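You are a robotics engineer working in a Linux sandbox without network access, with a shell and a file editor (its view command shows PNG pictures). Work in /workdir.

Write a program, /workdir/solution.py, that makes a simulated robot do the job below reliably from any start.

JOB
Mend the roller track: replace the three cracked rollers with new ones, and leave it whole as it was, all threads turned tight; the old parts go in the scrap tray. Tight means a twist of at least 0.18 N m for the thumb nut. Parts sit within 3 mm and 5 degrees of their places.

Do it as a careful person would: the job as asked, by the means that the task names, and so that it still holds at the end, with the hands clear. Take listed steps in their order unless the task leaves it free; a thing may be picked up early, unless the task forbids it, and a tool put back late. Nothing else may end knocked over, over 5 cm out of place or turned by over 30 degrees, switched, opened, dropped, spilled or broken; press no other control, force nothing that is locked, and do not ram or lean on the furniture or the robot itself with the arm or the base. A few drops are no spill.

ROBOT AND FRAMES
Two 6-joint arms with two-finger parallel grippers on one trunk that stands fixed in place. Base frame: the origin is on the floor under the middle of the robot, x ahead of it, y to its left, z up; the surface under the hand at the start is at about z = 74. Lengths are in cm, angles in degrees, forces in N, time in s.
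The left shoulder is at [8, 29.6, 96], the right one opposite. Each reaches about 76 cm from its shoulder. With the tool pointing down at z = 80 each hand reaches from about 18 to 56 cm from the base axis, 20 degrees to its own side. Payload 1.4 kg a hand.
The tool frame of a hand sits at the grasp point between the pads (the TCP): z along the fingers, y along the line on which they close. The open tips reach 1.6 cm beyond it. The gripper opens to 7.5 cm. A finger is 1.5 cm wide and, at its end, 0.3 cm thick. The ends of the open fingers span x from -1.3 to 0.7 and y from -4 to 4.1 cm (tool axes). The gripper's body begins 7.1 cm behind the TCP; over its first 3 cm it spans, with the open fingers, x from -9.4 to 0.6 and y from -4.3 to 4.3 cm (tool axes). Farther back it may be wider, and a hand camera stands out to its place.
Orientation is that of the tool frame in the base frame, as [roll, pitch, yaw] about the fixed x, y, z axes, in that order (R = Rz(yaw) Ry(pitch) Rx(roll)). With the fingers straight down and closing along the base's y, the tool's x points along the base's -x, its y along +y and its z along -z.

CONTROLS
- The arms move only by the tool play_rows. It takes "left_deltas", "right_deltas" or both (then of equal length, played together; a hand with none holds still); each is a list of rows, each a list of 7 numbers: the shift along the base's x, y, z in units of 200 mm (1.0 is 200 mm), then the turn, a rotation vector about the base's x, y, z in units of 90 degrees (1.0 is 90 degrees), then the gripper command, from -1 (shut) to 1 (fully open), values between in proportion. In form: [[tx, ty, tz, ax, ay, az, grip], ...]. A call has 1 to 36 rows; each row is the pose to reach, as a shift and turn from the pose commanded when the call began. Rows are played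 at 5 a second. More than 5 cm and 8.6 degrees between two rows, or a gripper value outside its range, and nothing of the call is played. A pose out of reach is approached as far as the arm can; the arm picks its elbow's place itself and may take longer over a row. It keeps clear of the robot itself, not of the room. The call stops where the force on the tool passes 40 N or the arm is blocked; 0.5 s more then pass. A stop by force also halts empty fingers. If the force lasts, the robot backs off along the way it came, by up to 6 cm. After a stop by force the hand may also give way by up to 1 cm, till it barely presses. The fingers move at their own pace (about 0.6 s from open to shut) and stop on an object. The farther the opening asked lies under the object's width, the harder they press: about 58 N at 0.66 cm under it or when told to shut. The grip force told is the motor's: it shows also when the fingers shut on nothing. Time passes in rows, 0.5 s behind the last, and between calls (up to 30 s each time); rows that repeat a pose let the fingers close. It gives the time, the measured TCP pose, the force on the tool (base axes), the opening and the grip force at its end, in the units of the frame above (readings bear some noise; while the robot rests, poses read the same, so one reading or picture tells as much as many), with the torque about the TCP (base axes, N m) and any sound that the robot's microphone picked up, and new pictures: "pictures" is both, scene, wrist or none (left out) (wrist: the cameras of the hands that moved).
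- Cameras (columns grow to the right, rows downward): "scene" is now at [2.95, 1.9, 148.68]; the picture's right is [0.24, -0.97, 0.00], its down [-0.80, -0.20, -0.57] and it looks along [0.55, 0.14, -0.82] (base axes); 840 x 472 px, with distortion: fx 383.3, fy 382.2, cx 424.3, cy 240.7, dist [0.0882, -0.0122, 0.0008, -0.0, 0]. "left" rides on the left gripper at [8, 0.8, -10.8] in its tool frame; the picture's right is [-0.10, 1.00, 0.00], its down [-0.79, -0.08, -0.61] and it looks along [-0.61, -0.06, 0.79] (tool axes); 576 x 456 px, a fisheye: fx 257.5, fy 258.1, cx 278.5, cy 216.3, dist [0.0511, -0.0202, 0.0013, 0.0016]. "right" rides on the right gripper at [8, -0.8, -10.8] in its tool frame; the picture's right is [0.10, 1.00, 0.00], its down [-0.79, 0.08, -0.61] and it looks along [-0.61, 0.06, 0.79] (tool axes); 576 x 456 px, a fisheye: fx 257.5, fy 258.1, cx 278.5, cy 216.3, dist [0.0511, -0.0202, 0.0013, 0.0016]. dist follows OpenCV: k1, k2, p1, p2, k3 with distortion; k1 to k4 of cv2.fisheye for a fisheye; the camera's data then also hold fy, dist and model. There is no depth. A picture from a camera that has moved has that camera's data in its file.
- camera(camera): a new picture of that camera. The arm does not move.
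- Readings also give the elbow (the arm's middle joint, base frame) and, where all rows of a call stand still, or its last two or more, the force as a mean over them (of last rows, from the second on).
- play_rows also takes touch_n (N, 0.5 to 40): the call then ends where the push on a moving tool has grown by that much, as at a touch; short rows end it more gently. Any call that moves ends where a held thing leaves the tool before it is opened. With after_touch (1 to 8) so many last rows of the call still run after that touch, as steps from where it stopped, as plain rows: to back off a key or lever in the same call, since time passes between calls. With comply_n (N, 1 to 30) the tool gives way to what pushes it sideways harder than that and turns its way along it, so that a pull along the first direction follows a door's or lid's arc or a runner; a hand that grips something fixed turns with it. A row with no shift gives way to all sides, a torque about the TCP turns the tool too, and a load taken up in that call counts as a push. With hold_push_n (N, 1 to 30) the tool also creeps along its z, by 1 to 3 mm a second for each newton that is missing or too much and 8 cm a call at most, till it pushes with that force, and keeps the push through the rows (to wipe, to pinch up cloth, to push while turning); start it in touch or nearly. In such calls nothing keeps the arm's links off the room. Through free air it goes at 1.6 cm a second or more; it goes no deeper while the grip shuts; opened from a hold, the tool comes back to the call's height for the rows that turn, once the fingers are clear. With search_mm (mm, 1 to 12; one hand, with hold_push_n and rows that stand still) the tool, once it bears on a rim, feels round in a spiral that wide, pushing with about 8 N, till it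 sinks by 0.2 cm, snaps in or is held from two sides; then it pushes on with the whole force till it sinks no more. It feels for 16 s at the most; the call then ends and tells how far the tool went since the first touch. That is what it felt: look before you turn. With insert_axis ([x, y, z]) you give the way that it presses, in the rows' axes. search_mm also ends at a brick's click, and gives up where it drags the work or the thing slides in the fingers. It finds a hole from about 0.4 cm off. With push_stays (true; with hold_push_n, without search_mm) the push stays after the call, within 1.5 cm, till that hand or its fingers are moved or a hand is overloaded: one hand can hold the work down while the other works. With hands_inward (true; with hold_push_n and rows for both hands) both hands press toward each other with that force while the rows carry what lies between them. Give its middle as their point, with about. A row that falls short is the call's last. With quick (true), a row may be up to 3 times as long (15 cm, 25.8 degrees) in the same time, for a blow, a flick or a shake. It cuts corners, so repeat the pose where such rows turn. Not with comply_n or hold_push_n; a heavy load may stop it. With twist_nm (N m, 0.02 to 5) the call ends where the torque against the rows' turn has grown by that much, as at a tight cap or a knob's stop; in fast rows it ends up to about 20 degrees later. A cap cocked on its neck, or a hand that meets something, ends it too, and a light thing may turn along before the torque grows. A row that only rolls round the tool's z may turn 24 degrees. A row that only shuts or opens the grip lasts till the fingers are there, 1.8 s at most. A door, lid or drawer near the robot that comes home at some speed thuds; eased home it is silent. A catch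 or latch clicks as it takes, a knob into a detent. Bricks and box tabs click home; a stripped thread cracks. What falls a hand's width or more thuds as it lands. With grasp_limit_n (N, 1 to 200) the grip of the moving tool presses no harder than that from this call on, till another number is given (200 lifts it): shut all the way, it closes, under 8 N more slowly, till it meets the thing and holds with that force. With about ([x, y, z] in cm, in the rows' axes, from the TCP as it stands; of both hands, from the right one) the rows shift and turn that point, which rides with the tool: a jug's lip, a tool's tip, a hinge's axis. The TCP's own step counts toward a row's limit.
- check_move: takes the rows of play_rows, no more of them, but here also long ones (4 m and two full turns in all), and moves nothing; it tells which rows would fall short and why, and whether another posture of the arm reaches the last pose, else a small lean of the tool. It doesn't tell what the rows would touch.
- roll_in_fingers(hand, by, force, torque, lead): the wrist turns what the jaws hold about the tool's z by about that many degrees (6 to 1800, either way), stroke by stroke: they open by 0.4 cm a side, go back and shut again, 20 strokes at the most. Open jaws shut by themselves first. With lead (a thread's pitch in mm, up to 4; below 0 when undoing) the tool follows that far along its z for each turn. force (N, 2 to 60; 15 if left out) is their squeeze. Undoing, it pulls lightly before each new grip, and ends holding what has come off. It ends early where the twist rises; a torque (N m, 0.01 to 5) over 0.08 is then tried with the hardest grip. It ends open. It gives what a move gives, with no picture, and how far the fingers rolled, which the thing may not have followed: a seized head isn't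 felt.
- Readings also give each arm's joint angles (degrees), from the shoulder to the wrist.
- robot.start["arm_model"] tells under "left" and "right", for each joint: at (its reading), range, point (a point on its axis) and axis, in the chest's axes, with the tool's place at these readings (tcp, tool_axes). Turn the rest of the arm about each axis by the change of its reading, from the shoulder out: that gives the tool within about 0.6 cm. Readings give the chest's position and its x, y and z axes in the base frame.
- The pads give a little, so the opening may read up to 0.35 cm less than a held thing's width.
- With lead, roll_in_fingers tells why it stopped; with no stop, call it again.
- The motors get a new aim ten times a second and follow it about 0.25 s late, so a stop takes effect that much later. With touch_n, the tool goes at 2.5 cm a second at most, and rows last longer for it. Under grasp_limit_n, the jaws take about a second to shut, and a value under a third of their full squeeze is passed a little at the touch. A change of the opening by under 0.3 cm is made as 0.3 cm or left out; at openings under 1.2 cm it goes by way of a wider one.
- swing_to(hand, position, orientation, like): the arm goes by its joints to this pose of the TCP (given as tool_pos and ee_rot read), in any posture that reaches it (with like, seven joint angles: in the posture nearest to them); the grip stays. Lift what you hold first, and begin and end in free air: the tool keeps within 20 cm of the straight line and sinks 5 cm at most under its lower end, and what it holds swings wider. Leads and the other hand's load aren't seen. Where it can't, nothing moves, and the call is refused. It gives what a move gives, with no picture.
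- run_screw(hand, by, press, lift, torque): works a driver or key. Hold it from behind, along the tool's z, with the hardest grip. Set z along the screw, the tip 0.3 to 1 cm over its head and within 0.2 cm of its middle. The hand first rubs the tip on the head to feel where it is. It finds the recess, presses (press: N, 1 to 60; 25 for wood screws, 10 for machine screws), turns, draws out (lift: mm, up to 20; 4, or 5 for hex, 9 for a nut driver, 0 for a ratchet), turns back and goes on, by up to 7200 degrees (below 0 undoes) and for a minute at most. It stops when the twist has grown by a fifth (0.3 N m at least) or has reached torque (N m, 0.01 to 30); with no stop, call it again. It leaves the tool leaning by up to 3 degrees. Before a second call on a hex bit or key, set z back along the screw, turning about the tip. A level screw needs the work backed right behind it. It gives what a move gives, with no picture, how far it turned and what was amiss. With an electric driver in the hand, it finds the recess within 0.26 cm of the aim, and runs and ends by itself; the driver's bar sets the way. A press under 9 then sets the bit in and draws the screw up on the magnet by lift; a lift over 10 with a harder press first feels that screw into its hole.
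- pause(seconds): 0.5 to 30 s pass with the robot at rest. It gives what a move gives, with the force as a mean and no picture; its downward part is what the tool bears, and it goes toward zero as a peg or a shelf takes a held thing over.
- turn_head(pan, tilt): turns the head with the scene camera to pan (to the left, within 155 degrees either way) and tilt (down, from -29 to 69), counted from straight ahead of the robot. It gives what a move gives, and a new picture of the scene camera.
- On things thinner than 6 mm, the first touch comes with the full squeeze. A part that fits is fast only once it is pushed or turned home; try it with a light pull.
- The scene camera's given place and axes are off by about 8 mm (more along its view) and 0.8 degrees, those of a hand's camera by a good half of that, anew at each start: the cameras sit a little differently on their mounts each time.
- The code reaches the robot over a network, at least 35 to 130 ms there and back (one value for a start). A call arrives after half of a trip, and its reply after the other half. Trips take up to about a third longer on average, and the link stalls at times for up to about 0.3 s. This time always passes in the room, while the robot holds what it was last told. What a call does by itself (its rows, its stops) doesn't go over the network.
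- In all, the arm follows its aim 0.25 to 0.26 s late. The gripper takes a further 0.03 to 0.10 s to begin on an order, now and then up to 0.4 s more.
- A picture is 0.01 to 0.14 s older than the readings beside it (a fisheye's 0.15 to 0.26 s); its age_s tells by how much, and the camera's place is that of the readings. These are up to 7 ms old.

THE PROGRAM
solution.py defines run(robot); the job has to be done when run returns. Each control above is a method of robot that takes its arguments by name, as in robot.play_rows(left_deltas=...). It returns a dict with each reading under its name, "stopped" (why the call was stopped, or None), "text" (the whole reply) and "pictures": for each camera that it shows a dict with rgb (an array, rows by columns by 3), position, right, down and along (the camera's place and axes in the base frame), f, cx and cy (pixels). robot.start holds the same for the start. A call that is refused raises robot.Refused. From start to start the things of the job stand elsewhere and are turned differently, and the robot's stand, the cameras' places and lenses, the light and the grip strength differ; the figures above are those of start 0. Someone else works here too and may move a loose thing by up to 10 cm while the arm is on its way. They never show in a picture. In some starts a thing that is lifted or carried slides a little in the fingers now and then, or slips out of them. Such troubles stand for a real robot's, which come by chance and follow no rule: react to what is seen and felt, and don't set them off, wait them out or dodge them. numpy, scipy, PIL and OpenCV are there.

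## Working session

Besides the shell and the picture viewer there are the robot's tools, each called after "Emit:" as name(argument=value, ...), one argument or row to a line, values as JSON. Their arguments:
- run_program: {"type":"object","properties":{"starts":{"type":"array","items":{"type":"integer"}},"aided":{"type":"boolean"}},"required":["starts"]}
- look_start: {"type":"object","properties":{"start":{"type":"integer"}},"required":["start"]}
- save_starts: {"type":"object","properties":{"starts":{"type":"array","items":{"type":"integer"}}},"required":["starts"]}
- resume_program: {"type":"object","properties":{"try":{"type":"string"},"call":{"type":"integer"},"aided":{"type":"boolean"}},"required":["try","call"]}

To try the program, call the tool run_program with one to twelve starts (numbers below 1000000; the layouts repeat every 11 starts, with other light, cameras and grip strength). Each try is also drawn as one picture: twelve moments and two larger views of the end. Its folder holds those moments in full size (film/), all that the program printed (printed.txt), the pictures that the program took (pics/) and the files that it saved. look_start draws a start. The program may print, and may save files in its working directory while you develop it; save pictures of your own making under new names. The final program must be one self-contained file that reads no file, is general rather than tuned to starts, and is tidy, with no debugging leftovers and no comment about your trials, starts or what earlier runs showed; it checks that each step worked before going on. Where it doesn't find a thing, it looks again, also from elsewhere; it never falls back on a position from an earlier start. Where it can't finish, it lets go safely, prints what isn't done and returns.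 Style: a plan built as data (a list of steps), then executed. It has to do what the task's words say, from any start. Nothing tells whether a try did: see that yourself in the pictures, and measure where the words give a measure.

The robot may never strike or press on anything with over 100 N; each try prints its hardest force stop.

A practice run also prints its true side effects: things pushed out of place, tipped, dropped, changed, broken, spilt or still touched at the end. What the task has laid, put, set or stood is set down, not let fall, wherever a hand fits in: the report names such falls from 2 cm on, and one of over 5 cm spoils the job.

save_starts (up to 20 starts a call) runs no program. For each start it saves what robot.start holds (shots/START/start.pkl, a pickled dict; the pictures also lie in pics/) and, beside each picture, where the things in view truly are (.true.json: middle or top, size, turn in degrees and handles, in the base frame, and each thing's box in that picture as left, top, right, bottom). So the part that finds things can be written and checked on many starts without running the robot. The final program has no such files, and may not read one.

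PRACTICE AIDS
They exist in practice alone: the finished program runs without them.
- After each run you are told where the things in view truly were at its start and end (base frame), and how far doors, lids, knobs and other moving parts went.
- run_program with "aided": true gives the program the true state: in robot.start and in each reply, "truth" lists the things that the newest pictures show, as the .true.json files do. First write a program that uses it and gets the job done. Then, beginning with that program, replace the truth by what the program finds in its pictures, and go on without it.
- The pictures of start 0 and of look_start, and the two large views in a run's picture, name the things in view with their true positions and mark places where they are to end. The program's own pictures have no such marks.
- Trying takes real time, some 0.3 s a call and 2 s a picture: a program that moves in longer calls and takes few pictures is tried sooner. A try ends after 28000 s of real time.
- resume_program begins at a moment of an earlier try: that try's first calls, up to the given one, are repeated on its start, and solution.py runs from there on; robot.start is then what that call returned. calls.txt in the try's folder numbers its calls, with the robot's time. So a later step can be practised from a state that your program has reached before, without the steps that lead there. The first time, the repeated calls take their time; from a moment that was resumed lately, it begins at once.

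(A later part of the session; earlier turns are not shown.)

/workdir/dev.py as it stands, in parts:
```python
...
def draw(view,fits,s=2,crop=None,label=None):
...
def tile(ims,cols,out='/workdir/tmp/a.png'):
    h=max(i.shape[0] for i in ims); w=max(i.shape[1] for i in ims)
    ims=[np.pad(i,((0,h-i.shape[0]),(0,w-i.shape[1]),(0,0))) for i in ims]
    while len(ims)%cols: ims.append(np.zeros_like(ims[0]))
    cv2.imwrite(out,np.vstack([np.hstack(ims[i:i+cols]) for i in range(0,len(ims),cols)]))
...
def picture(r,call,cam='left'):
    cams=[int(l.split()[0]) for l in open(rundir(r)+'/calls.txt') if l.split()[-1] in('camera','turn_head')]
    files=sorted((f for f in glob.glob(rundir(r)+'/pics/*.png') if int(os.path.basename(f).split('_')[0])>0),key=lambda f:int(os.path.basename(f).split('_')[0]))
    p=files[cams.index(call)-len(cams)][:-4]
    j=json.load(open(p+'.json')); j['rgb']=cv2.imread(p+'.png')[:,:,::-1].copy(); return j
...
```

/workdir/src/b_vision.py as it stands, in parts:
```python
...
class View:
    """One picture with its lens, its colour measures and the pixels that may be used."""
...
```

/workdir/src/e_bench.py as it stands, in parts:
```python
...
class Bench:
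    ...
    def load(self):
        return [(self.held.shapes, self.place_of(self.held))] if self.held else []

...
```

```bash
cd /workdir; cat src/g_job.py; cat x4.py; cat lg; cat ed.py
```

```text
# ---------------------------------------------------------------- the steps

STROKE = (-75, 69)  # yaws of the hand between which it turns the nut
CLIMB = PITCH * (STROKE[1] - STROKE[0]) / 360
TILT = 8.3  # a roller tilted so far clears the near rail and still fits under the far bar
TIGHT = 0.38  # N m as read: well over the 0.18 asked, also after the wrist's own friction
OFFSETS = [(0, 0), (0, 0), (-1, 0), (0, 1), (0, -1), (1, 0), (-1, 1), (1, -1), (-1, -1), (1, 1)]


class Job(Handler):
    def __init__(self, robot):
        super().__init__(robot)
        self.idle_arm = Arm(robot, "right")
        self.surveyed, self.threaded, self.tight = False, True, True
        # Where the pictures place the bar and the nut while the stud centres them.
        self.bar_bias, self.nut_bias = np.zeros(3), np.zeros(3)

    # ------------------------------------------------------------ taking stock

    def find_track(self):
        """Finds the track from the head, which is turned if need be; gives the picture."""
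        self.travel(ASIDE)
        for pan, tilt in ((None, None), (25, 50), (0, 50), (12, 60)):
            if pan is not None:
                self.robot.turn_head(pan=pan, tilt=tilt)
            scene = self.scene()
            guesses = TopView(scene, TABLE + 6).search(TRACK_PATTERN, np.arange(-45, 46, 3), 0.3, 2)
            fit = self.catch_track(scene, guesses) if guesses else None
            note("track in scene", fit and (fit.share, fit.count))
            if fit and fit.share > 0.38:
                self.track = fit.T
                return scene
        raise Trouble("the track is not to be seen")

    def survey(self):
        """Learns how the cameras and the fingers truly sit, and where everything is."""
        arm = self.arm
        self.idle_arm.move(hand_pose((28, -38, 97)))
        for lookout in (hand_pose((42, 32, 104), 0, 65), hand_pose((42, 40, 104), 25, 75), ASIDE):
            arm.move(lookout)
            if arm.find_mount():
                break
        scene = self.find_track()
        self.rollers = []
        for slot in SLOTS:
            top = scene.project(apply(self.track, [(x, slot, 5.4) for x in np.arange(-5, 6)]))
            colour = "blue" if scene.sample(scene.tint["blue"], top).mean() > 0.5 else "pale"
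            self.rollers.append(Roller(colour, in_slot(slot)))
        if sum(roller.cracked for roller in self.rollers) != 3:
            raise Trouble("the three cracked rollers are not told from the others")
        in_scene = self.fit_track(scene).T
        self.track, sightings = levelled(in_scene, TABLE), []
        for at, yaw, lean in (((-10, 0, 15), 0, 10), ((-6, 10, 12), 0, 35), ((-6, -10, 12), 0, 35),
                              ((-RAIL, 0, 13), STROKE[1], 0), ((-RAIL, 0, 13), STROKE[0], 0)):
            arm.settle(self.track @ hand_pose(at, yaw, lean))
            fit = self.catch_track(arm.look(), [self.track])
            note("sighting", fit.share, twist_of(fit.T))
            if fit.share < 0.55 or sightings and np.linalg.norm((fit.T - self.track)[:3, 3]) > 2.5:
                raise Trouble("the track is not where it was")
            sightings.append((arm.tool, fit.T))
            if len(sightings) in (1, 5):
                self.track = arm.find_skew(sightings)
        fix = self.track @ inv(in_scene)
        self.scene_fix, scene.place, arm.view = fix @ self.scene_fix, fix @ scene.place, None
        self.ground = TopView(scene, TABLE)
        self.tray.T = next(iter(self.search(self.tray, scene, [2.4])), None)
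        places = sorted(self.search(Roller("blue"), scene, [2.4])[:3], key=lambda T: T[1, 3])
        self.rollers += [Roller("blue", T=T) for T in (places + [None] * 3)[:3]]
        self.surveyed = True
        note("survey", twist_of(arm.skew), twist_of(self.track), [r.colour for r in self.rollers], [T[:3, 3] for T in places], self.tray.T[:3, 3])

    def far_tip(self):
        """Where the held roller's far axle is in the track."""
        return apply(self.held_in_track(), (AXLE_REACH, 0, 0))

    def is_hooked(self):
        """Whether the hand holds a roller whose far axle is under the far bar."""
        return isinstance(self.held, Roller) and bool((np.abs(self.far_tip() - (8.7, 0, 4.1)) < (1.1, 15, 0.6)).all())

    def get_clear(self):
        """Lifts the hand out of the work; it keeps hold of a part that is free to come along."""
        arm, part = self.arm, self.held
        arm.play([arm.aim] * 2, may_stop=True)
        if part and (arm.width < part.width - 0.7 or self.is_hooked()):
            self.unseat(part)
            self.held = None
        if not self.held:
            arm.play([arm.aim] * 2, [np.clip(arm.width + 1.2, 3.5, 7.5)] * 2, may_stop=True)
        arm.play(arm.line(self.aloft(raised(arm.aim, 2)), pace=0.4), may_stop=True)

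    def take_stock(self):
        if not self.surveyed:
            return self.survey()
        self.ground = TopView(self.find_track(), TABLE)
        self.track = levelled(self.track, TABLE)
        if self.held and self.held.name != "cracked roller":
            self.put_aside()
        if not self.held:
            self.look_over_rollers()

    def look_over_rollers(self):
        """Finds the sound rollers that have left their seats; tells whether there are none."""
        doubtful = []
        for side in (1, -1):
            self.travel(self.track @ hand_pose((-7, 7.8 * side, 12), 0, 30))
            self.observe()
            doubtful += [r for r in self.rollers if r.seat is not None and r.seat[1, 3] * side > 0
                         and not r.cracked and not self.sits_well(r)]
        for roller in doubtful:
            self.look_for(roller)
        return all(roller.seat is not None for roller in doubtful)

    def check_rollers(self):
        if not self.look_over_rollers():
            raise Trouble("a roller is out of its slots")

    # ------------------------------------------------------------ the nut

    def nut_rise(self):
        return (self.nut.seat - on_stud(0, 0))[2, 3]

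    def nut_hand(self, rise, yaw):
        return self.track @ on_stud(rise, yaw) @ self.nut.grips[0]

    def swing(self, rise, begin, end, climb=0.0, step=8.0):
        """Rows that turn the hand round the stud."""
        count = int(np.ceil(abs(end - begin) / step))
        return self.arm.line(self.nut_hand(rise, begin)) + [
            self.nut_hand(rise + climb * t, begin + (end - begin) * t) for t in np.arange(1, count + 1) / count]

    def grip_nut(self, yaw):
        self.nut.seat = seat = on_stud(self.nut_rise(), yaw)
        self.find(self.nut)
        self.take(self.nut)
        self.held, self.nut.seat = None, seat

    def regrip_nut(self, begin, end, look):
        arm, rise = self.arm, self.nut_rise()
        arm.set_jaws(4.3)
        path = self.swing(rise, begin, end)
        arm.play(path + arm.shiver(path[-1]))
        self.nut.seat = on_stud(rise, end)
        if look:
            self.steer(lambda: self.see(self.nut) @ self.nut.grips[0], 0.15, 2)
        arm.set_jaws(0)
        if abs(arm.width - self.nut.width) > 0.4:
            self.unseat(self.nut)
            raise Trouble("the thumb nut is not between the fingers")

    def comes_off(self, hand):
        """A light pull on the nut, from that pose of the hand; it is undone if the thread holds."""
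        low = self.arm.tool[2, 3]
        self.arm.move(raised(hand, 1.3))
        note("pull", self.arm.tool[2, 3] - low, self.arm.reading("force"))
        if self.arm.tool[2, 3] - low > 0.3:
            return True
        self.arm.move(hand)
        return False

    def unscrew_nut(self):
        (begin, end), self.tight = STROKE, False
        self.grip_nut(begin)
        for stroke in range(1, 25):
            self.arm.play(self.swing(self.nut_rise(), begin, end, CLIMB))
            self.nut.seat = seat = on_stud(min(self.nut_rise() + CLIMB, THREAD_LENGTH), end)
            if self.nut_rise() > THREAD_LENGTH - 0.12:
                self.hold(self.nut)
                self.see_held()
                self.nut_bias = np.clip((self.held_in_track() - seat)[:3, 3], -0.25, 0.25)
                note("nut bias", stroke, self.nut_bias)
                if self.comes_off(self.track @ seat @ self.nut.grips[0]):
                    self.threaded = False
                    return
                self.held, self.nut.seat = None, seat
            self.regrip_nut(end, begin, stroke % 4 == 0)
        raise Trouble("the thumb nut does not come off")

    def remove_nut(self):
        if self.nut.seat is None:
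            self.find(self.nut)
        if self.nut.seat is None:
            self.take(self.nut)
        else:
            self.unscrew_nut()
        self.lift()
        self.put_aside()

    def start_nut(self):
        """Sets the nut on the stud and turns it till the thread holds against a pull."""
        arm, (end, begin), rests = self.arm, STROKE, STUD_TOP - 6.2
        self.find(self.nut)
        if self.nut.seat is None:
            self.take(self.nut)
            self.lift_to_fit()
        else:
            self.unscrew_nut()
        self.travel(self.hand_for(self.track @ on_stud(2.4, begin)))
        for dx, dy in OFFSETS[:6]:
            shift = pose(self.nut_bias + (0.2 * dx, 0.2 * dy, 0))
            self.bring(shift @ on_stud(rests + 0.45, begin))
            arm.rub(self.hand_for(self.track @ shift @ on_stud(rests - 0.15, begin)))
            note("nut rubbed", (self.held_in_track() - on_stud(0, 0))[:3, 3], arm.reading("force"))
            hands = [self.hand_for(self.track @ on_stud(THREAD_LENGTH, yaw)) for yaw in np.linspace(begin, end, 21)]
            arm.play(arm.line(arm.bearing_down(hands[0], 2.5))
                     + [stepped(T, step_between(hands[0], arm.bearing_down(hands[0], 2.5))) for T in hands[1:]])
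            note("nut turned", (self.held_in_track() - on_stud(0, 0))[:3, 3], arm.reading("force"))
            if not self.comes_off(hands[-1]):
                self.held, self.nut.seat, self.threaded = None, on_stud(THREAD_LENGTH - CLIMB, end), True
                return
            arm.settle(raised(hands[-1], 1.6), raised(hands[0], 1.6))
        raise Trouble("the thumb nut does not take the thread")

    def tighten_nut(self):
        arm, (end, begin) = self.arm, STROKE
        if arm.opening > 0:
            self.grip_nut(begin)
        else:
            self.regrip_nut(end, begin, True)
        for stroke in range(1, 31):
            rise = self.nut_rise()
            step, twist = (8, 0.4) if rise > 0.15 else (4.2, 0.28)
            free = arm.play(self.swing(rise - 0.1, begin, end, -CLIMB, step), may_stop=True, twist_nm=twist)
            yaw = end if free else yaw_of(inv(self.track) @ arm.tool @ inv(self.nut.grips[0])) - 90
            self.nut.seat = on_stud(max(rise - CLIMB * (begin - yaw) / (begin - end), 0), yaw)
            self.regrip_nut(yaw, begin, stroke % 4 == 0 or not free)
            if (not free or rise == 0) and self.twist_home():
                break
        else:
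            raise Trouble("the thumb nut does not get tight")
        rise = self.nut_rise()
        note("tight after", stroke, rise)
        arm.set_jaws(4.3)
        arm.move(raised(arm.aim, 5), pace=0.6)
        if rise > 0.3:
            self.unscrew_nut()
            raise Trouble("the thumb nut binds before it is down")
        self.nut.seat, self.tight = on_stud(0, 0), True

    def twist_home(self):
        """Turns the nut on by small steps while reading the twist; tells whether it is tight."""
        twists = []
        for yaw in STROKE[1] - np.arange(3, 46, 3):
            self.arm.play([self.nut_hand(self.nut_rise(), yaw)] * 3)
            twists.append(self.arm.reading("moment")[2])
            if np.mean(twists[-2:]) > TIGHT:
                break
        note("twists", np.array(twists))
        if np.mean(sorted(twists)[-2:]) > 0.8 * TIGHT:
            return True
        self.nut.seat = on_stud(max(self.nut_rise() - PITCH * (STROKE[1] - yaw) / 360, 0), yaw)
        self.regrip_nut(yaw, STROKE[1], True)
        return False

    # ------------------------------------------------------------ the bar

    def remove_bar(self):
        self.find(self.bar)
        if self.bar.aside:
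            return
        seated = self.bar.seat is not None
        self.take(self.bar)
        if seated:
            self.see_held()
            height = (self.held_in_track() - BAR_SEAT)[2, 3]
            self.push(raised(BAR_SEAT, 1.1))
            guided = self.push(raised(BAR_SEAT, 2.1)) - BAR_SEAT
            self.bar_bias = np.clip((*guided[:2, 3], height), -0.25, 0.25)
            note("bar bias", self.bar_bias, guided[2, 3])
            if guided[2, 3] < 1.2:
                self.push(BAR_SEAT)
                raise Trouble("the guide bar does not come up")
        self.lift()
        self.put_aside()

    def seat_bar(self):
        arm, seat, rests = self.arm, pose(self.bar_bias) @ BAR_SEAT, STUD_TOP - RAIL_TOP
        self.find(self.bar)
        if self.bar.seat is not None:
            return
        self.take(self.bar)
        self.lift_to_fit()
        self.travel(self.hand_for(self.track @ raised(seat, rests + 1.3)))
        for dx, dy in OFFSETS:
            place = pose((0.2 * dx, 0.2 * dy, rests)) @ seat
            self.bring(raised(place, 0.45))
            arm.rub(self.hand_for(self.track @ place))
            note("bar rubbed", (self.held_in_track() - seat)[:3, 3], arm.reading("force"))
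            arm.press(arm.bearing_down(self.hand_for(self.track @ place), 3.5))
            self.observe()
            note("bar pressed", twist_of(inv(seat) @ self.held_in_track()), arm.reading("force"))
            if (self.held_in_track() - place)[2, 3] < -0.35:
                break
            arm.settle(self.hand_for(self.track @ raised(place, 0.8)), pace=0.4)
        else:
            raise Trouble("the guide bar does not find the stud")
        for yaw in (0, 0.8, -0.8, 1.5, -1.5):
            if self.push(raised(seat, 0.7) @ pose(turn=(0, 0, yaw)))[2, 3] < seat[2, 3] + 1.15:
                break
            self.push(raised(seat, 1.9) @ pose(turn=(0, 0, yaw)))
        got = inv(seat) @ self.push(raised(seat, -0.6))
        note("bar down", yaw, twist_of(got), arm.reading("force"))
        if got[2, 3] > 0.35:
            arm.move(self.hand_for(self.track @ raised(seat, rests + 1.3)), pace=0.3)
            raise Trouble("the guide bar does not go down")
        self.let_go(BAR_SEAT)
        self.find(self.bar)
        if self.bar.seat is None:
            raise Trouble("the guide bar is not in its seat")

    # ------------------------------------------------------------ the rollers

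    def work_free(self):
        """Tilts a roller that is held in the track and draws its far axle from under the bar."""
        tip = self.far_tip()
        if self.is_hooked():
            slot = min(SLOTS, key=lambda slot: abs(slot - tip[1]))
            for place in ((8.85, 4.03, 4), (8.8, 4.05, TILT), (8.0, 4.15, TILT), (6.7, 4.3, TILT)):
                self.push(in_slot(slot, *place))
                note("draw", self.far_tip(), self.arm.reading("force"))
            if self.is_hooked():
                raise Trouble("the roller does not come out")
        elif (np.abs(tip - (7.5, 0, 2)) < (1, 16, 2)).all():
            self.arm.press(self.track @ pose((-0.8, 0, 0.4)) @ inv(self.track) @ self.arm.aim)

    def scrap_roller(self, roller):
        if self.held is not roller:
            fell_in = roller.seat is None and self.in_tray(levelled(roller.T, TABLE + 2))
            if not self.look_for(roller):
                if fell_in:
                    return self.rollers.remove(roller)
                raise Trouble("the cracked roller is not to be seen")
            self.take(roller)
            self.work_free()
            self.lift()
        # A roller that comes to rest against another settles beside it when it is let go.
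        for rest in (0.9, 0.9, 2.0, 2.0, 3.0):
            self.find(self.tray)
            self.tray.T = (self.best_grip(self.tray, self.tray.T) or [self.tray.T])[0]
            lane = self.free_lane()
            places = [self.tray.T @ pose((-0.5, lane, 0), (roll, 0, 0)) for roll in (-12, -20, -30)]
            place = next((T for T in places if self.arm.reaches(self.aloft(self.hand_for(T)), 20)), None)
            if place is None:
                raise Trouble("the scrap tray is out of reach")
            note("lane", (inv(self.tray.T) @ place)[1, 3])
            if self.lower(place) < rest:
                self.let_go()
                return self.rollers.remove(roller)
        raise Trouble("there is no room in the scrap tray")

    def fit_roller(self, slot):
        """Takes a sound roller, one that lies on the track before any other, and seats it."""
        arm = self.arm
        roller = min((r for r in self.rollers if r.seat is None and not r.cracked),
                     key=lambda r: np.inf if r.T is None else np.linalg.norm((r.T - self.track)[:2, 3]))
        self.find(roller)
        if roller.seat is not None:
            raise Trouble("the roller is in a seat already")
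        self.take(roller)
        self.work_free()
        self.lift_to_fit()
        self.travel(self.hand_for(self.track @ in_slot(slot, 6.6, 7.5, TILT)))
        for side, lift in OFFSETS:
            y, z = slot + 0.17 * side, 4.55 + 0.2 * lift
            self.bring(in_slot(y, 7.2, z, TILT))
            note("before", apply(self.held_in_track(), (AXLE_REACH, 0, 0)), turn_of(self.held_in_track()))
            sweep = [in_slot(y + 0.3 * np.sin(k * np.pi / 3), min(7.3 + 0.3 * k, 8.5), z - 0.03 * k, TILT)
                     for k in range(1, 13)]
            arm.play([self.hand_for(self.track @ place) for place in sweep])
            self.push(in_slot(y, 8.7, z - 0.3, TILT))
            tip = self.far_tip()
            note("pushed", tip, arm.reading("force"))
            if tip[0] > 8.15 and abs(tip[2] - 4.05) < 0.3:
                break
            arm.settle(self.hand_for(self.track @ in_slot(slot, 7.0, 4.6, TILT)), pace=0.3)
        else:
            self.lift()
            raise Trouble("the axle does not find its slot")
        for place in ((9.3, 4.0, 8), (9.2, 4.0, 4), (8.75, 3.75, -0.3)):
            got = self.push(in_slot(slot, *place))
            note("down", apply(got, (AXLE_REACH, 0, 0)), turn_of(got), arm.reading("force"))
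        self.let_go(in_slot(slot))
        self.find(roller)
        if roller.seat is None:
            raise Trouble("the roller is not in its slots")

    # ------------------------------------------------------------ the end

    def inspect(self):
        self.travel(self.track @ hand_pose((-9, 0, 14), 0, 20))
        self.observe()
        if not self.sits_well(self.bar):
            print("The guide bar is screwed down, but the last picture leaves a doubt about its seat.")
        self.travel(ASIDE)

    def give_up(self):
        """Sets down what the hand holds, if need be just where it is, and draws back."""
        arm = self.arm
        with suppress(Trouble, self.robot.Refused):
            self.get_clear()
            if self.held:
                self.put_aside()
        with suppress(Trouble, self.robot.Refused):
            if self.held:
                arm.play(arm.line(raised(arm.aim, TABLE - arm.aim[2, 3]), pace=0.3), may_stop=True, touch_n=6)
                self.let_go()
            self.travel(ASIDE)


# ---------------------------------------------------------------- the plan

def make_plan(job):
    """The steps that are left, as (what, method, arguments)."""
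    cracked = [roller for roller in job.rollers if roller.cracked]
    gaps = [slot for slot in SLOTS if job.roller_in(slot) in [None] + cracked]
    plan = [("scrap the loose cracked roller", "scrap_roller", (r,)) for r in cracked if r.seat is None]
    if gaps and not job.nut.aside:
        plan += [("take off the near thumb nut", "remove_nut", ())]
    if gaps and not job.bar.aside:
        plan += [("take off the near guide bar", "remove_bar", ())]
    for slot in sorted(gaps, key=lambda slot: job.roller_in(slot) is not None):
        number = SLOTS.index(slot) + 1
        if job.roller_in(slot):
            plan += [(f"scrap cracked roller {number}", "scrap_roller", (job.roller_in(slot),))]
        plan += [(f"fit a sound roller as number {number}", "fit_roller", (slot,))]
    if gaps or job.bar.aside:
        plan += [("check the rollers", "check_rollers", ())]
    if gaps or job.bar.seat is None:
        plan += [("put the guide bar back", "seat_bar", ())]
    if gaps or job.nut.seat is None or not job.threaded:
        plan += [("start the thumb nut", "start_nut", ())]
    if gaps or not job.tight:
        plan += [("tighten the thumb nut", "tighten_nut", ())]
    return plan + [("check the rollers once more", "check_rollers", ()),
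                   ("look the track over and clear the hand", "inspect", ())]


def run(robot):
    job, plan, setbacks = Job(robot), [("mend the track", None, ())], []
    while len(setbacks) < 20 and (len(setbacks) < 6 or len(set(setbacks[-6:])) > 1):
        what = "take stock"
        try:
            if setbacks:
                job.get_clear()
            job.take_stock()
            plan = make_plan(job)
            while plan:
                what, method, arguments = plan[0]
                note("STEP", what, job=job, name=method)
                getattr(job, method)(*arguments)
                plan.pop(0)
            print("The track is mended.")
            return
        except (Trouble, robot.Refused) as trouble:
            note("TROUBLE", what, trouble, job=job, name="trouble")
            print(f"Could not {what}: {trouble}")
            setbacks.append(what)
    job.give_up()
    print("Not done:", "; ".join(what for what, _, _ in plan))

def drops(self,name,places):
    part=getattr(self,name)
    for x,y,z,roll,yaw in places:
        try:
            self.find(part); 
            if name=='bar' and part.seat is not None: self.remove_bar(); self.find(part)
            self.take(part); self.lift()
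            self.travel(self.hand_for(self.track@pose((x,y,z),(0,0,yaw))@pitched(roll)))
            self.arm.set_jaws(6); note('DROPPED',x,y,z,roll,yaw); self.get_clear_after_drop()
            self.ground = TopView(self.find_track(), TABLE); self.track = levelled(self.track, TABLE)
            note('truth',[(t['centre'],t['yaw'],t.get('tilt')) for t in P.truth or [] if t['name']==part.name])
            self.find(part); note('FOUND',twist_of(inv(self.track)@self.place_of(part)))
        except Trouble as e:
            note('FAILED',e,[(f.name,f.lineno) for f in traceback.extract_tb(e.__traceback__)[1:]]); self.get_clear()
def gc(self):
    self.unseat(self.held); self.held=None; self.get_clear()
Job.drops=drops; Job.get_clear_after_drop=gc
def once(self,name):
    part=getattr(self,name)
    for _ in range(3):
        try:
            self.find(part); note('truth',[(t['centre'],t['yaw'],t.get('tilt')) for t in P.truth or [] if t['name']==part.name])
            self.take(part); self.lift(); self.put_aside(); note('PUT ASIDE'); return
        except Trouble as e:
            note('FAILED',e,[(f.name,f.lineno) for f in traceback.extract_tb(e.__traceback__)[1:]]); self.get_clear()
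Job.once=once
def tip(self,name,att,at):
    part=getattr(self,name)
    if name=='bar' and part.seat is not None: self.remove_bar()
    self.find(part); self.take(part); self.lift()
    self.lower(self.track@pose(at)@pose(turn=att)); self.arm.set_jaws(self.arm.width+0.5); self.let_go(); part.T=levelled(part.T); part.aside=False
    self.ground = TopView(self.find_track(), TABLE); self.track = levelled(self.track, TABLE)
    note('truth',[(t['centre'],t['yaw'],t.get('tilt')) for t in P.truth or [] if t['name']==part.name])
    snapshot(self,'tipped')
    self.find(part); note('FOUND',twist_of(inv(self.track)@self.place_of(part)))
    note('truth',[(t['centre'],t['yaw'],t.get('tilt')) for t in P.truth or [] if t['name']==part.name])
Job.tip=tip
#!/bin/bash
cat runs/$1*/log.txt | sed 's/np.float64//g;s/array//g;s/  */ /g' | cut -c1-${2:-170}
def sub(f,*pairs):
    s=open(f).read()
    for a,b in zip(pairs[::2],pairs[1::2]):
        assert s.count(a)==1,(f,a,s.count(a))
        s=s.replace(a,b)
    open(f,'w').write(s)
def between(f,a,b,new):
    s=open(f).read(); assert s.count(a)==1,(a,s.count(a)); i=s.index(a); j=s.index(b,i+len(a)) if b else len(s)
    open(f,'w').write(s[:i]+new+s[j:])
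```

```bash
cd /workdir; cat dev.py; ls runs | tail -30; ls old
```

```text
import glob,pickle,sys,json,os
for _f in sorted(glob.glob('/workdir/src/[a-z]_*.py')): exec(open(_f).read())
np.set_printoptions(precision=2,suppress=True,linewidth=170)
def toolpose(r,h='left'):
    T=np.eye(4); T[:3,:3]=Rotation.from_euler('xyz',r[h+'_ee_rot'],degrees=True).as_matrix(); T[:3,3]=r[h+'_tool_pos']; return T
def draw(view,fits,s=2,crop=None,label=None):
    im=(255*np.clip(view.lens['rgb']/max(90,np.percentile(view.lens['rgb'],99.5)),0,1)**.7).astype(np.uint8)[:,:,::-1]
    im=cv2.resize(np.ascontiguousarray(im),None,fx=s,fy=s,interpolation=cv2.INTER_CUBIC)
    for c in cv2.findContours(cv2.resize(view.free,None,fx=s,fy=s,interpolation=0),cv2.RETR_LIST,cv2.CHAIN_APPROX_NONE)[0]: im[c[:,0,1],c[:,0,0]]=(160,160,0)
    for f in fits:
        if not hasattr(f,'last'): continue
        uv,n,miss,clear,col,P=f.last; uv=view.project(apply(f.T,P))
        for p,m,c in zip(uv,miss,clear):
            cv2.circle(im,tuple(np.round(((p+.5)*s-.5)*4).astype(int)),4,(0,255,0) if abs(m)<1.2 and c>.15 else (0,0,255) if c>.15 else (255,0,255),-1,cv2.LINE_AA,2)
    if crop: x,y,w,h=crop; im=np.ascontiguousarray(im[int(y*s):int((y+h)*s),int(x*s):int((x+w)*s)])
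    if label: cv2.putText(im,label,(4,16),0,.55,(0,0,0),3); cv2.putText(im,label,(4,16),0,.55,(0,255,255),1)
    return im
def tile(ims,cols,out='/workdir/tmp/a.png'):
    h=max(i.shape[0] for i in ims); w=max(i.shape[1] for i in ims)
    ims=[np.pad(i,((0,h-i.shape[0]),(0,w-i.shape[1]),(0,0))) for i in ims]
    while len(ims)%cols: ims.append(np.zeros_like(ims[0]))
    cv2.imwrite(out,np.vstack([np.hstack(ims[i:i+cols]) for i in range(0,len(ims),cols)]))
def truth(st):
    return [t for c in ('scene','left','right') for t in json.load(open(f'/workdir/shots/{st}/pics/000_{c}.true.json'))['things']]
import io,zlib
def loads(b):
    class U(pickle.Unpickler):
        def persistent_load(s,x): return None if x=='ROBOT' else globals()[x]
    return U(io.BytesIO(b)).load()
def rundir(r): return glob.glob(f'/workdir/runs/{r}*')[0]
def fits(r): return loads(open(rundir(r)+'/fits.pkl','rb').read())
def picture(r,call,cam='left'):
    cams=[int(l.split()[0]) for l in open(rundir(r)+'/calls.txt') if l.split()[-1] in('camera','turn_head')]
    files=sorted((f for f in glob.glob(rundir(r)+'/pics/*.png') if int(os.path.basename(f).split('_')[0])>0),key=lambda f:int(os.path.basename(f).split('_')[0]))
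    p=files[cams.index(call)-len(cams)][:-4]
    j=json.load(open(p+'.json')); j['rgb']=cv2.imread(p+'.png')[:,:,::-1].copy(); return j
def view_of(r,f):
    v=View(picture(r,f['call'],f['cam'])); v.place=f['place']; v.free=np.frombuffer(zlib.decompress(f['free']),np.uint8).reshape(v.free.shape).copy(); return v
def redo(r,f,v=None): return Fit(v or view_of(r,f),f['shapes'],*f['a'],**f['kw'])
def show(r,calls,cols=2,s=1.5,crop=(40,0,500,330)):
    F,_=fits(r); ims=[]; calls=[min({f['call'] for f in F},key=lambda x:abs(x-c)) for c in calls]
    for c in calls:
        fs=[f for f in F if f['call']==c]; best={}
        for f in fs:
            k=len(f['shapes'])
            if k not in best or f['count']>best[k]['count']: best[k]=f
        v=view_of(r,fs[0]); ims.append(draw(v,[redo(r,f,v) for f in best.values()],s,crop,f"{c} "+' '.join(f"{f['share']:.2f}/{f['count']}" for f in best.values())))
    tile(ims,cols)
def shows(items,cols=3,s=2,crop=(170,110,230,210),pick=lambda f:len(f['shapes'])<6):
    ims=[];cache={}
    for r,c in items:
        F=cache.setdefault(r,None) or fits(r)[0]; cache[r]=F
        c=min({f['call'] for f in F},key=lambda x:abs(x-c))
        f=max((f for f in F if f['call']==c and pick(f)),key=lambda f:f['share']); v=view_of(r,f); q=redo(r,f,v)
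        ims.append(draw(v,[q],s,crop,f"{r[4:]} {c} {q.share:.2f} {q.firm:.2f}"))
    tile(ims,cols)
def note(*a,**k): print('   ',*a,end=' ')
021_start10
021_start11
021_start12
021_start13
021_start14
021_start3
021_start4
021_start5
021_start6
021_start7
021_start8
021_start9
022_start15
022_start16
022_start17
022_start18
022_start19
022_start20
022_start21
022_start22
022_start23
022_start24
022_start25
022_start26
023_start18
024_start18
025_start18
026_start18
027_start18
028_start23
a_geometry.py
b_vision.py
exp1.py
exp2.py
exp3.py
exp4.py
exp5.py
exp6.py
exp7.py
exp8.py
ff3.py
ff4.py
fingerfit.py
fingerfit2.py
m1.py
r1.py
src_022
t1.py
t2.py
t3.py
v1
```

```bash
cd /workdir; ls shots | head -30; ls runs/028_start23 | head -30; python - <<'E'
from dev import *
ims=[]
for c in (543,547,580,584):
    p=picture('028_start23',c); v=View(p); ims.append(draw(v,[],1.0,None,str(c)))
tile(ims,2)
for st in (0,7,1):
    try:
        print(st,[(t['name'][:14],np.round(t.get('centre',t.get('middle',[0,0,0])),0).tolist()) for t in json.load(open(f'/workdir/shots/{st}/pics/000_scene.true.json'))['things']])
    except Exception as e: print(e)
E
```

```text
0
1
10
11
12
13
14
15
16
17
18
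19
2
20
21
22
23
24
25
26
27
28
29
3
30
4
5
6
7
8
calls.txt
film
film.png
fits.pkl
log.txt
pics
printed.txt
solution.py
state_102_tip.pkl
state_160_tipped.pkl
state_176_trouble.pkl
state_185_remove_bar.pkl
state_206_scrap_roller.pkl
state_236_fit_roller.pkl
state_272_scrap_roller.pkl
state_300_fit_roller.pkl
state_334_scrap_roller.pkl
state_362_fit_roller.pkl
state_395_check_rollers.pkl
state_399_seat_bar.pkl
state_431_start_nut.pkl
state_446_trouble.pkl
state_455_start_nut.pkl
state_472_trouble.pkl
state_482_start_nut.pkl
state_504_trouble.pkl
state_514_start_nut.pkl
state_547_trouble.pkl
state_556_start_nut.pkl
state_584_trouble.pkl
0 [('track frame', [54.0, 13.0, 78.0]), ('blue roller', [42.0, 46.0, 76.0]), ('blue roller', [54.0, 20.0, 78.0]), ('blue roller', [44.0, 42.0, 76.0]), ('blue roller', [54.0, 10.0, 78.0]), ('blue roller', [55.0, 5.0, 78.0]), ('blue roller', [46.0, 37.0, 76.0]), ('guide bar', [46.0, 12.0, 79.0]), ('guide bar', [63.0, 14.0, 79.0]), ('thumb nut', [46.0, 12.0, 81.0]), ('thumb nut', [63.0, 14.0, 81.0]), ('cracked roller', [53.0, 26.0, 78.0]), ('cracked roller', [54.0, 15.0, 78.0]), ('cracked roller', [56.0, -0.0, 78.0]), ('scrap', [0, 0, 0]), ('roller rest', [44.0, 42.0, 75.0])]
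7 [('track frame', [55.0, 13.0, 78.0]), ('blue roller', [42.0, 48.0, 76.0]), ('blue roller', [54.0, 20.0, 78.0]), ('blue roller', [43.0, 43.0, 76.0]), ('blue roller', [55.0, 10.0, 78.0]), ('blue roller', [56.0, 5.0, 78.0]), ('blue roller', [44.0, 38.0, 76.0]), ('guide bar', [46.0, 12.0, 79.0]), ('guide bar', [64.0, 13.0, 79.0]), ('thumb nut', [46.0, 12.0, 81.0]), ('thumb nut', [64.0, 13.0, 81.0]), ('cracked roller', [54.0, 26.0, 78.0]), ('cracked roller', [55.0, 15.0, 78.0]), ('cracked roller', [56.0, -0.0, 78.0]), ('scrap', [0, 0, 0]), ('glasses case', [38.0, -42.0, 76.0])]
1 [('track frame', [56.0, 19.0, 78.0]), ('blue roller', [49.0, 52.0, 76.0]), ('blue roller', [55.0, 27.0, 78.0]), ('blue roller', [49.0, 46.0, 76.0]), ('blue roller', [56.0, 17.0, 78.0]), ('blue roller', [56.0, 11.0, 78.0]), ('blue roller', [48.0, 41.0, 76.0]), ('guide bar', [47.0, 19.0, 79.0]), ('guide bar', [64.0, 20.0, 79.0]), ('thumb nut', [47.0, 19.0, 81.0]), ('thumb nut', [64.0, 20.0, 81.0]), ('cracked roller', [54.0, 32.0, 78.0]), ('cracked roller', [55.0, 22.0, 78.0]), ('cracked roller', [56.0, 6.0, 78.0]), ('scrap', [0, 0, 0]), ('roller rest', [49.0, 46.0, 75.0])]
```

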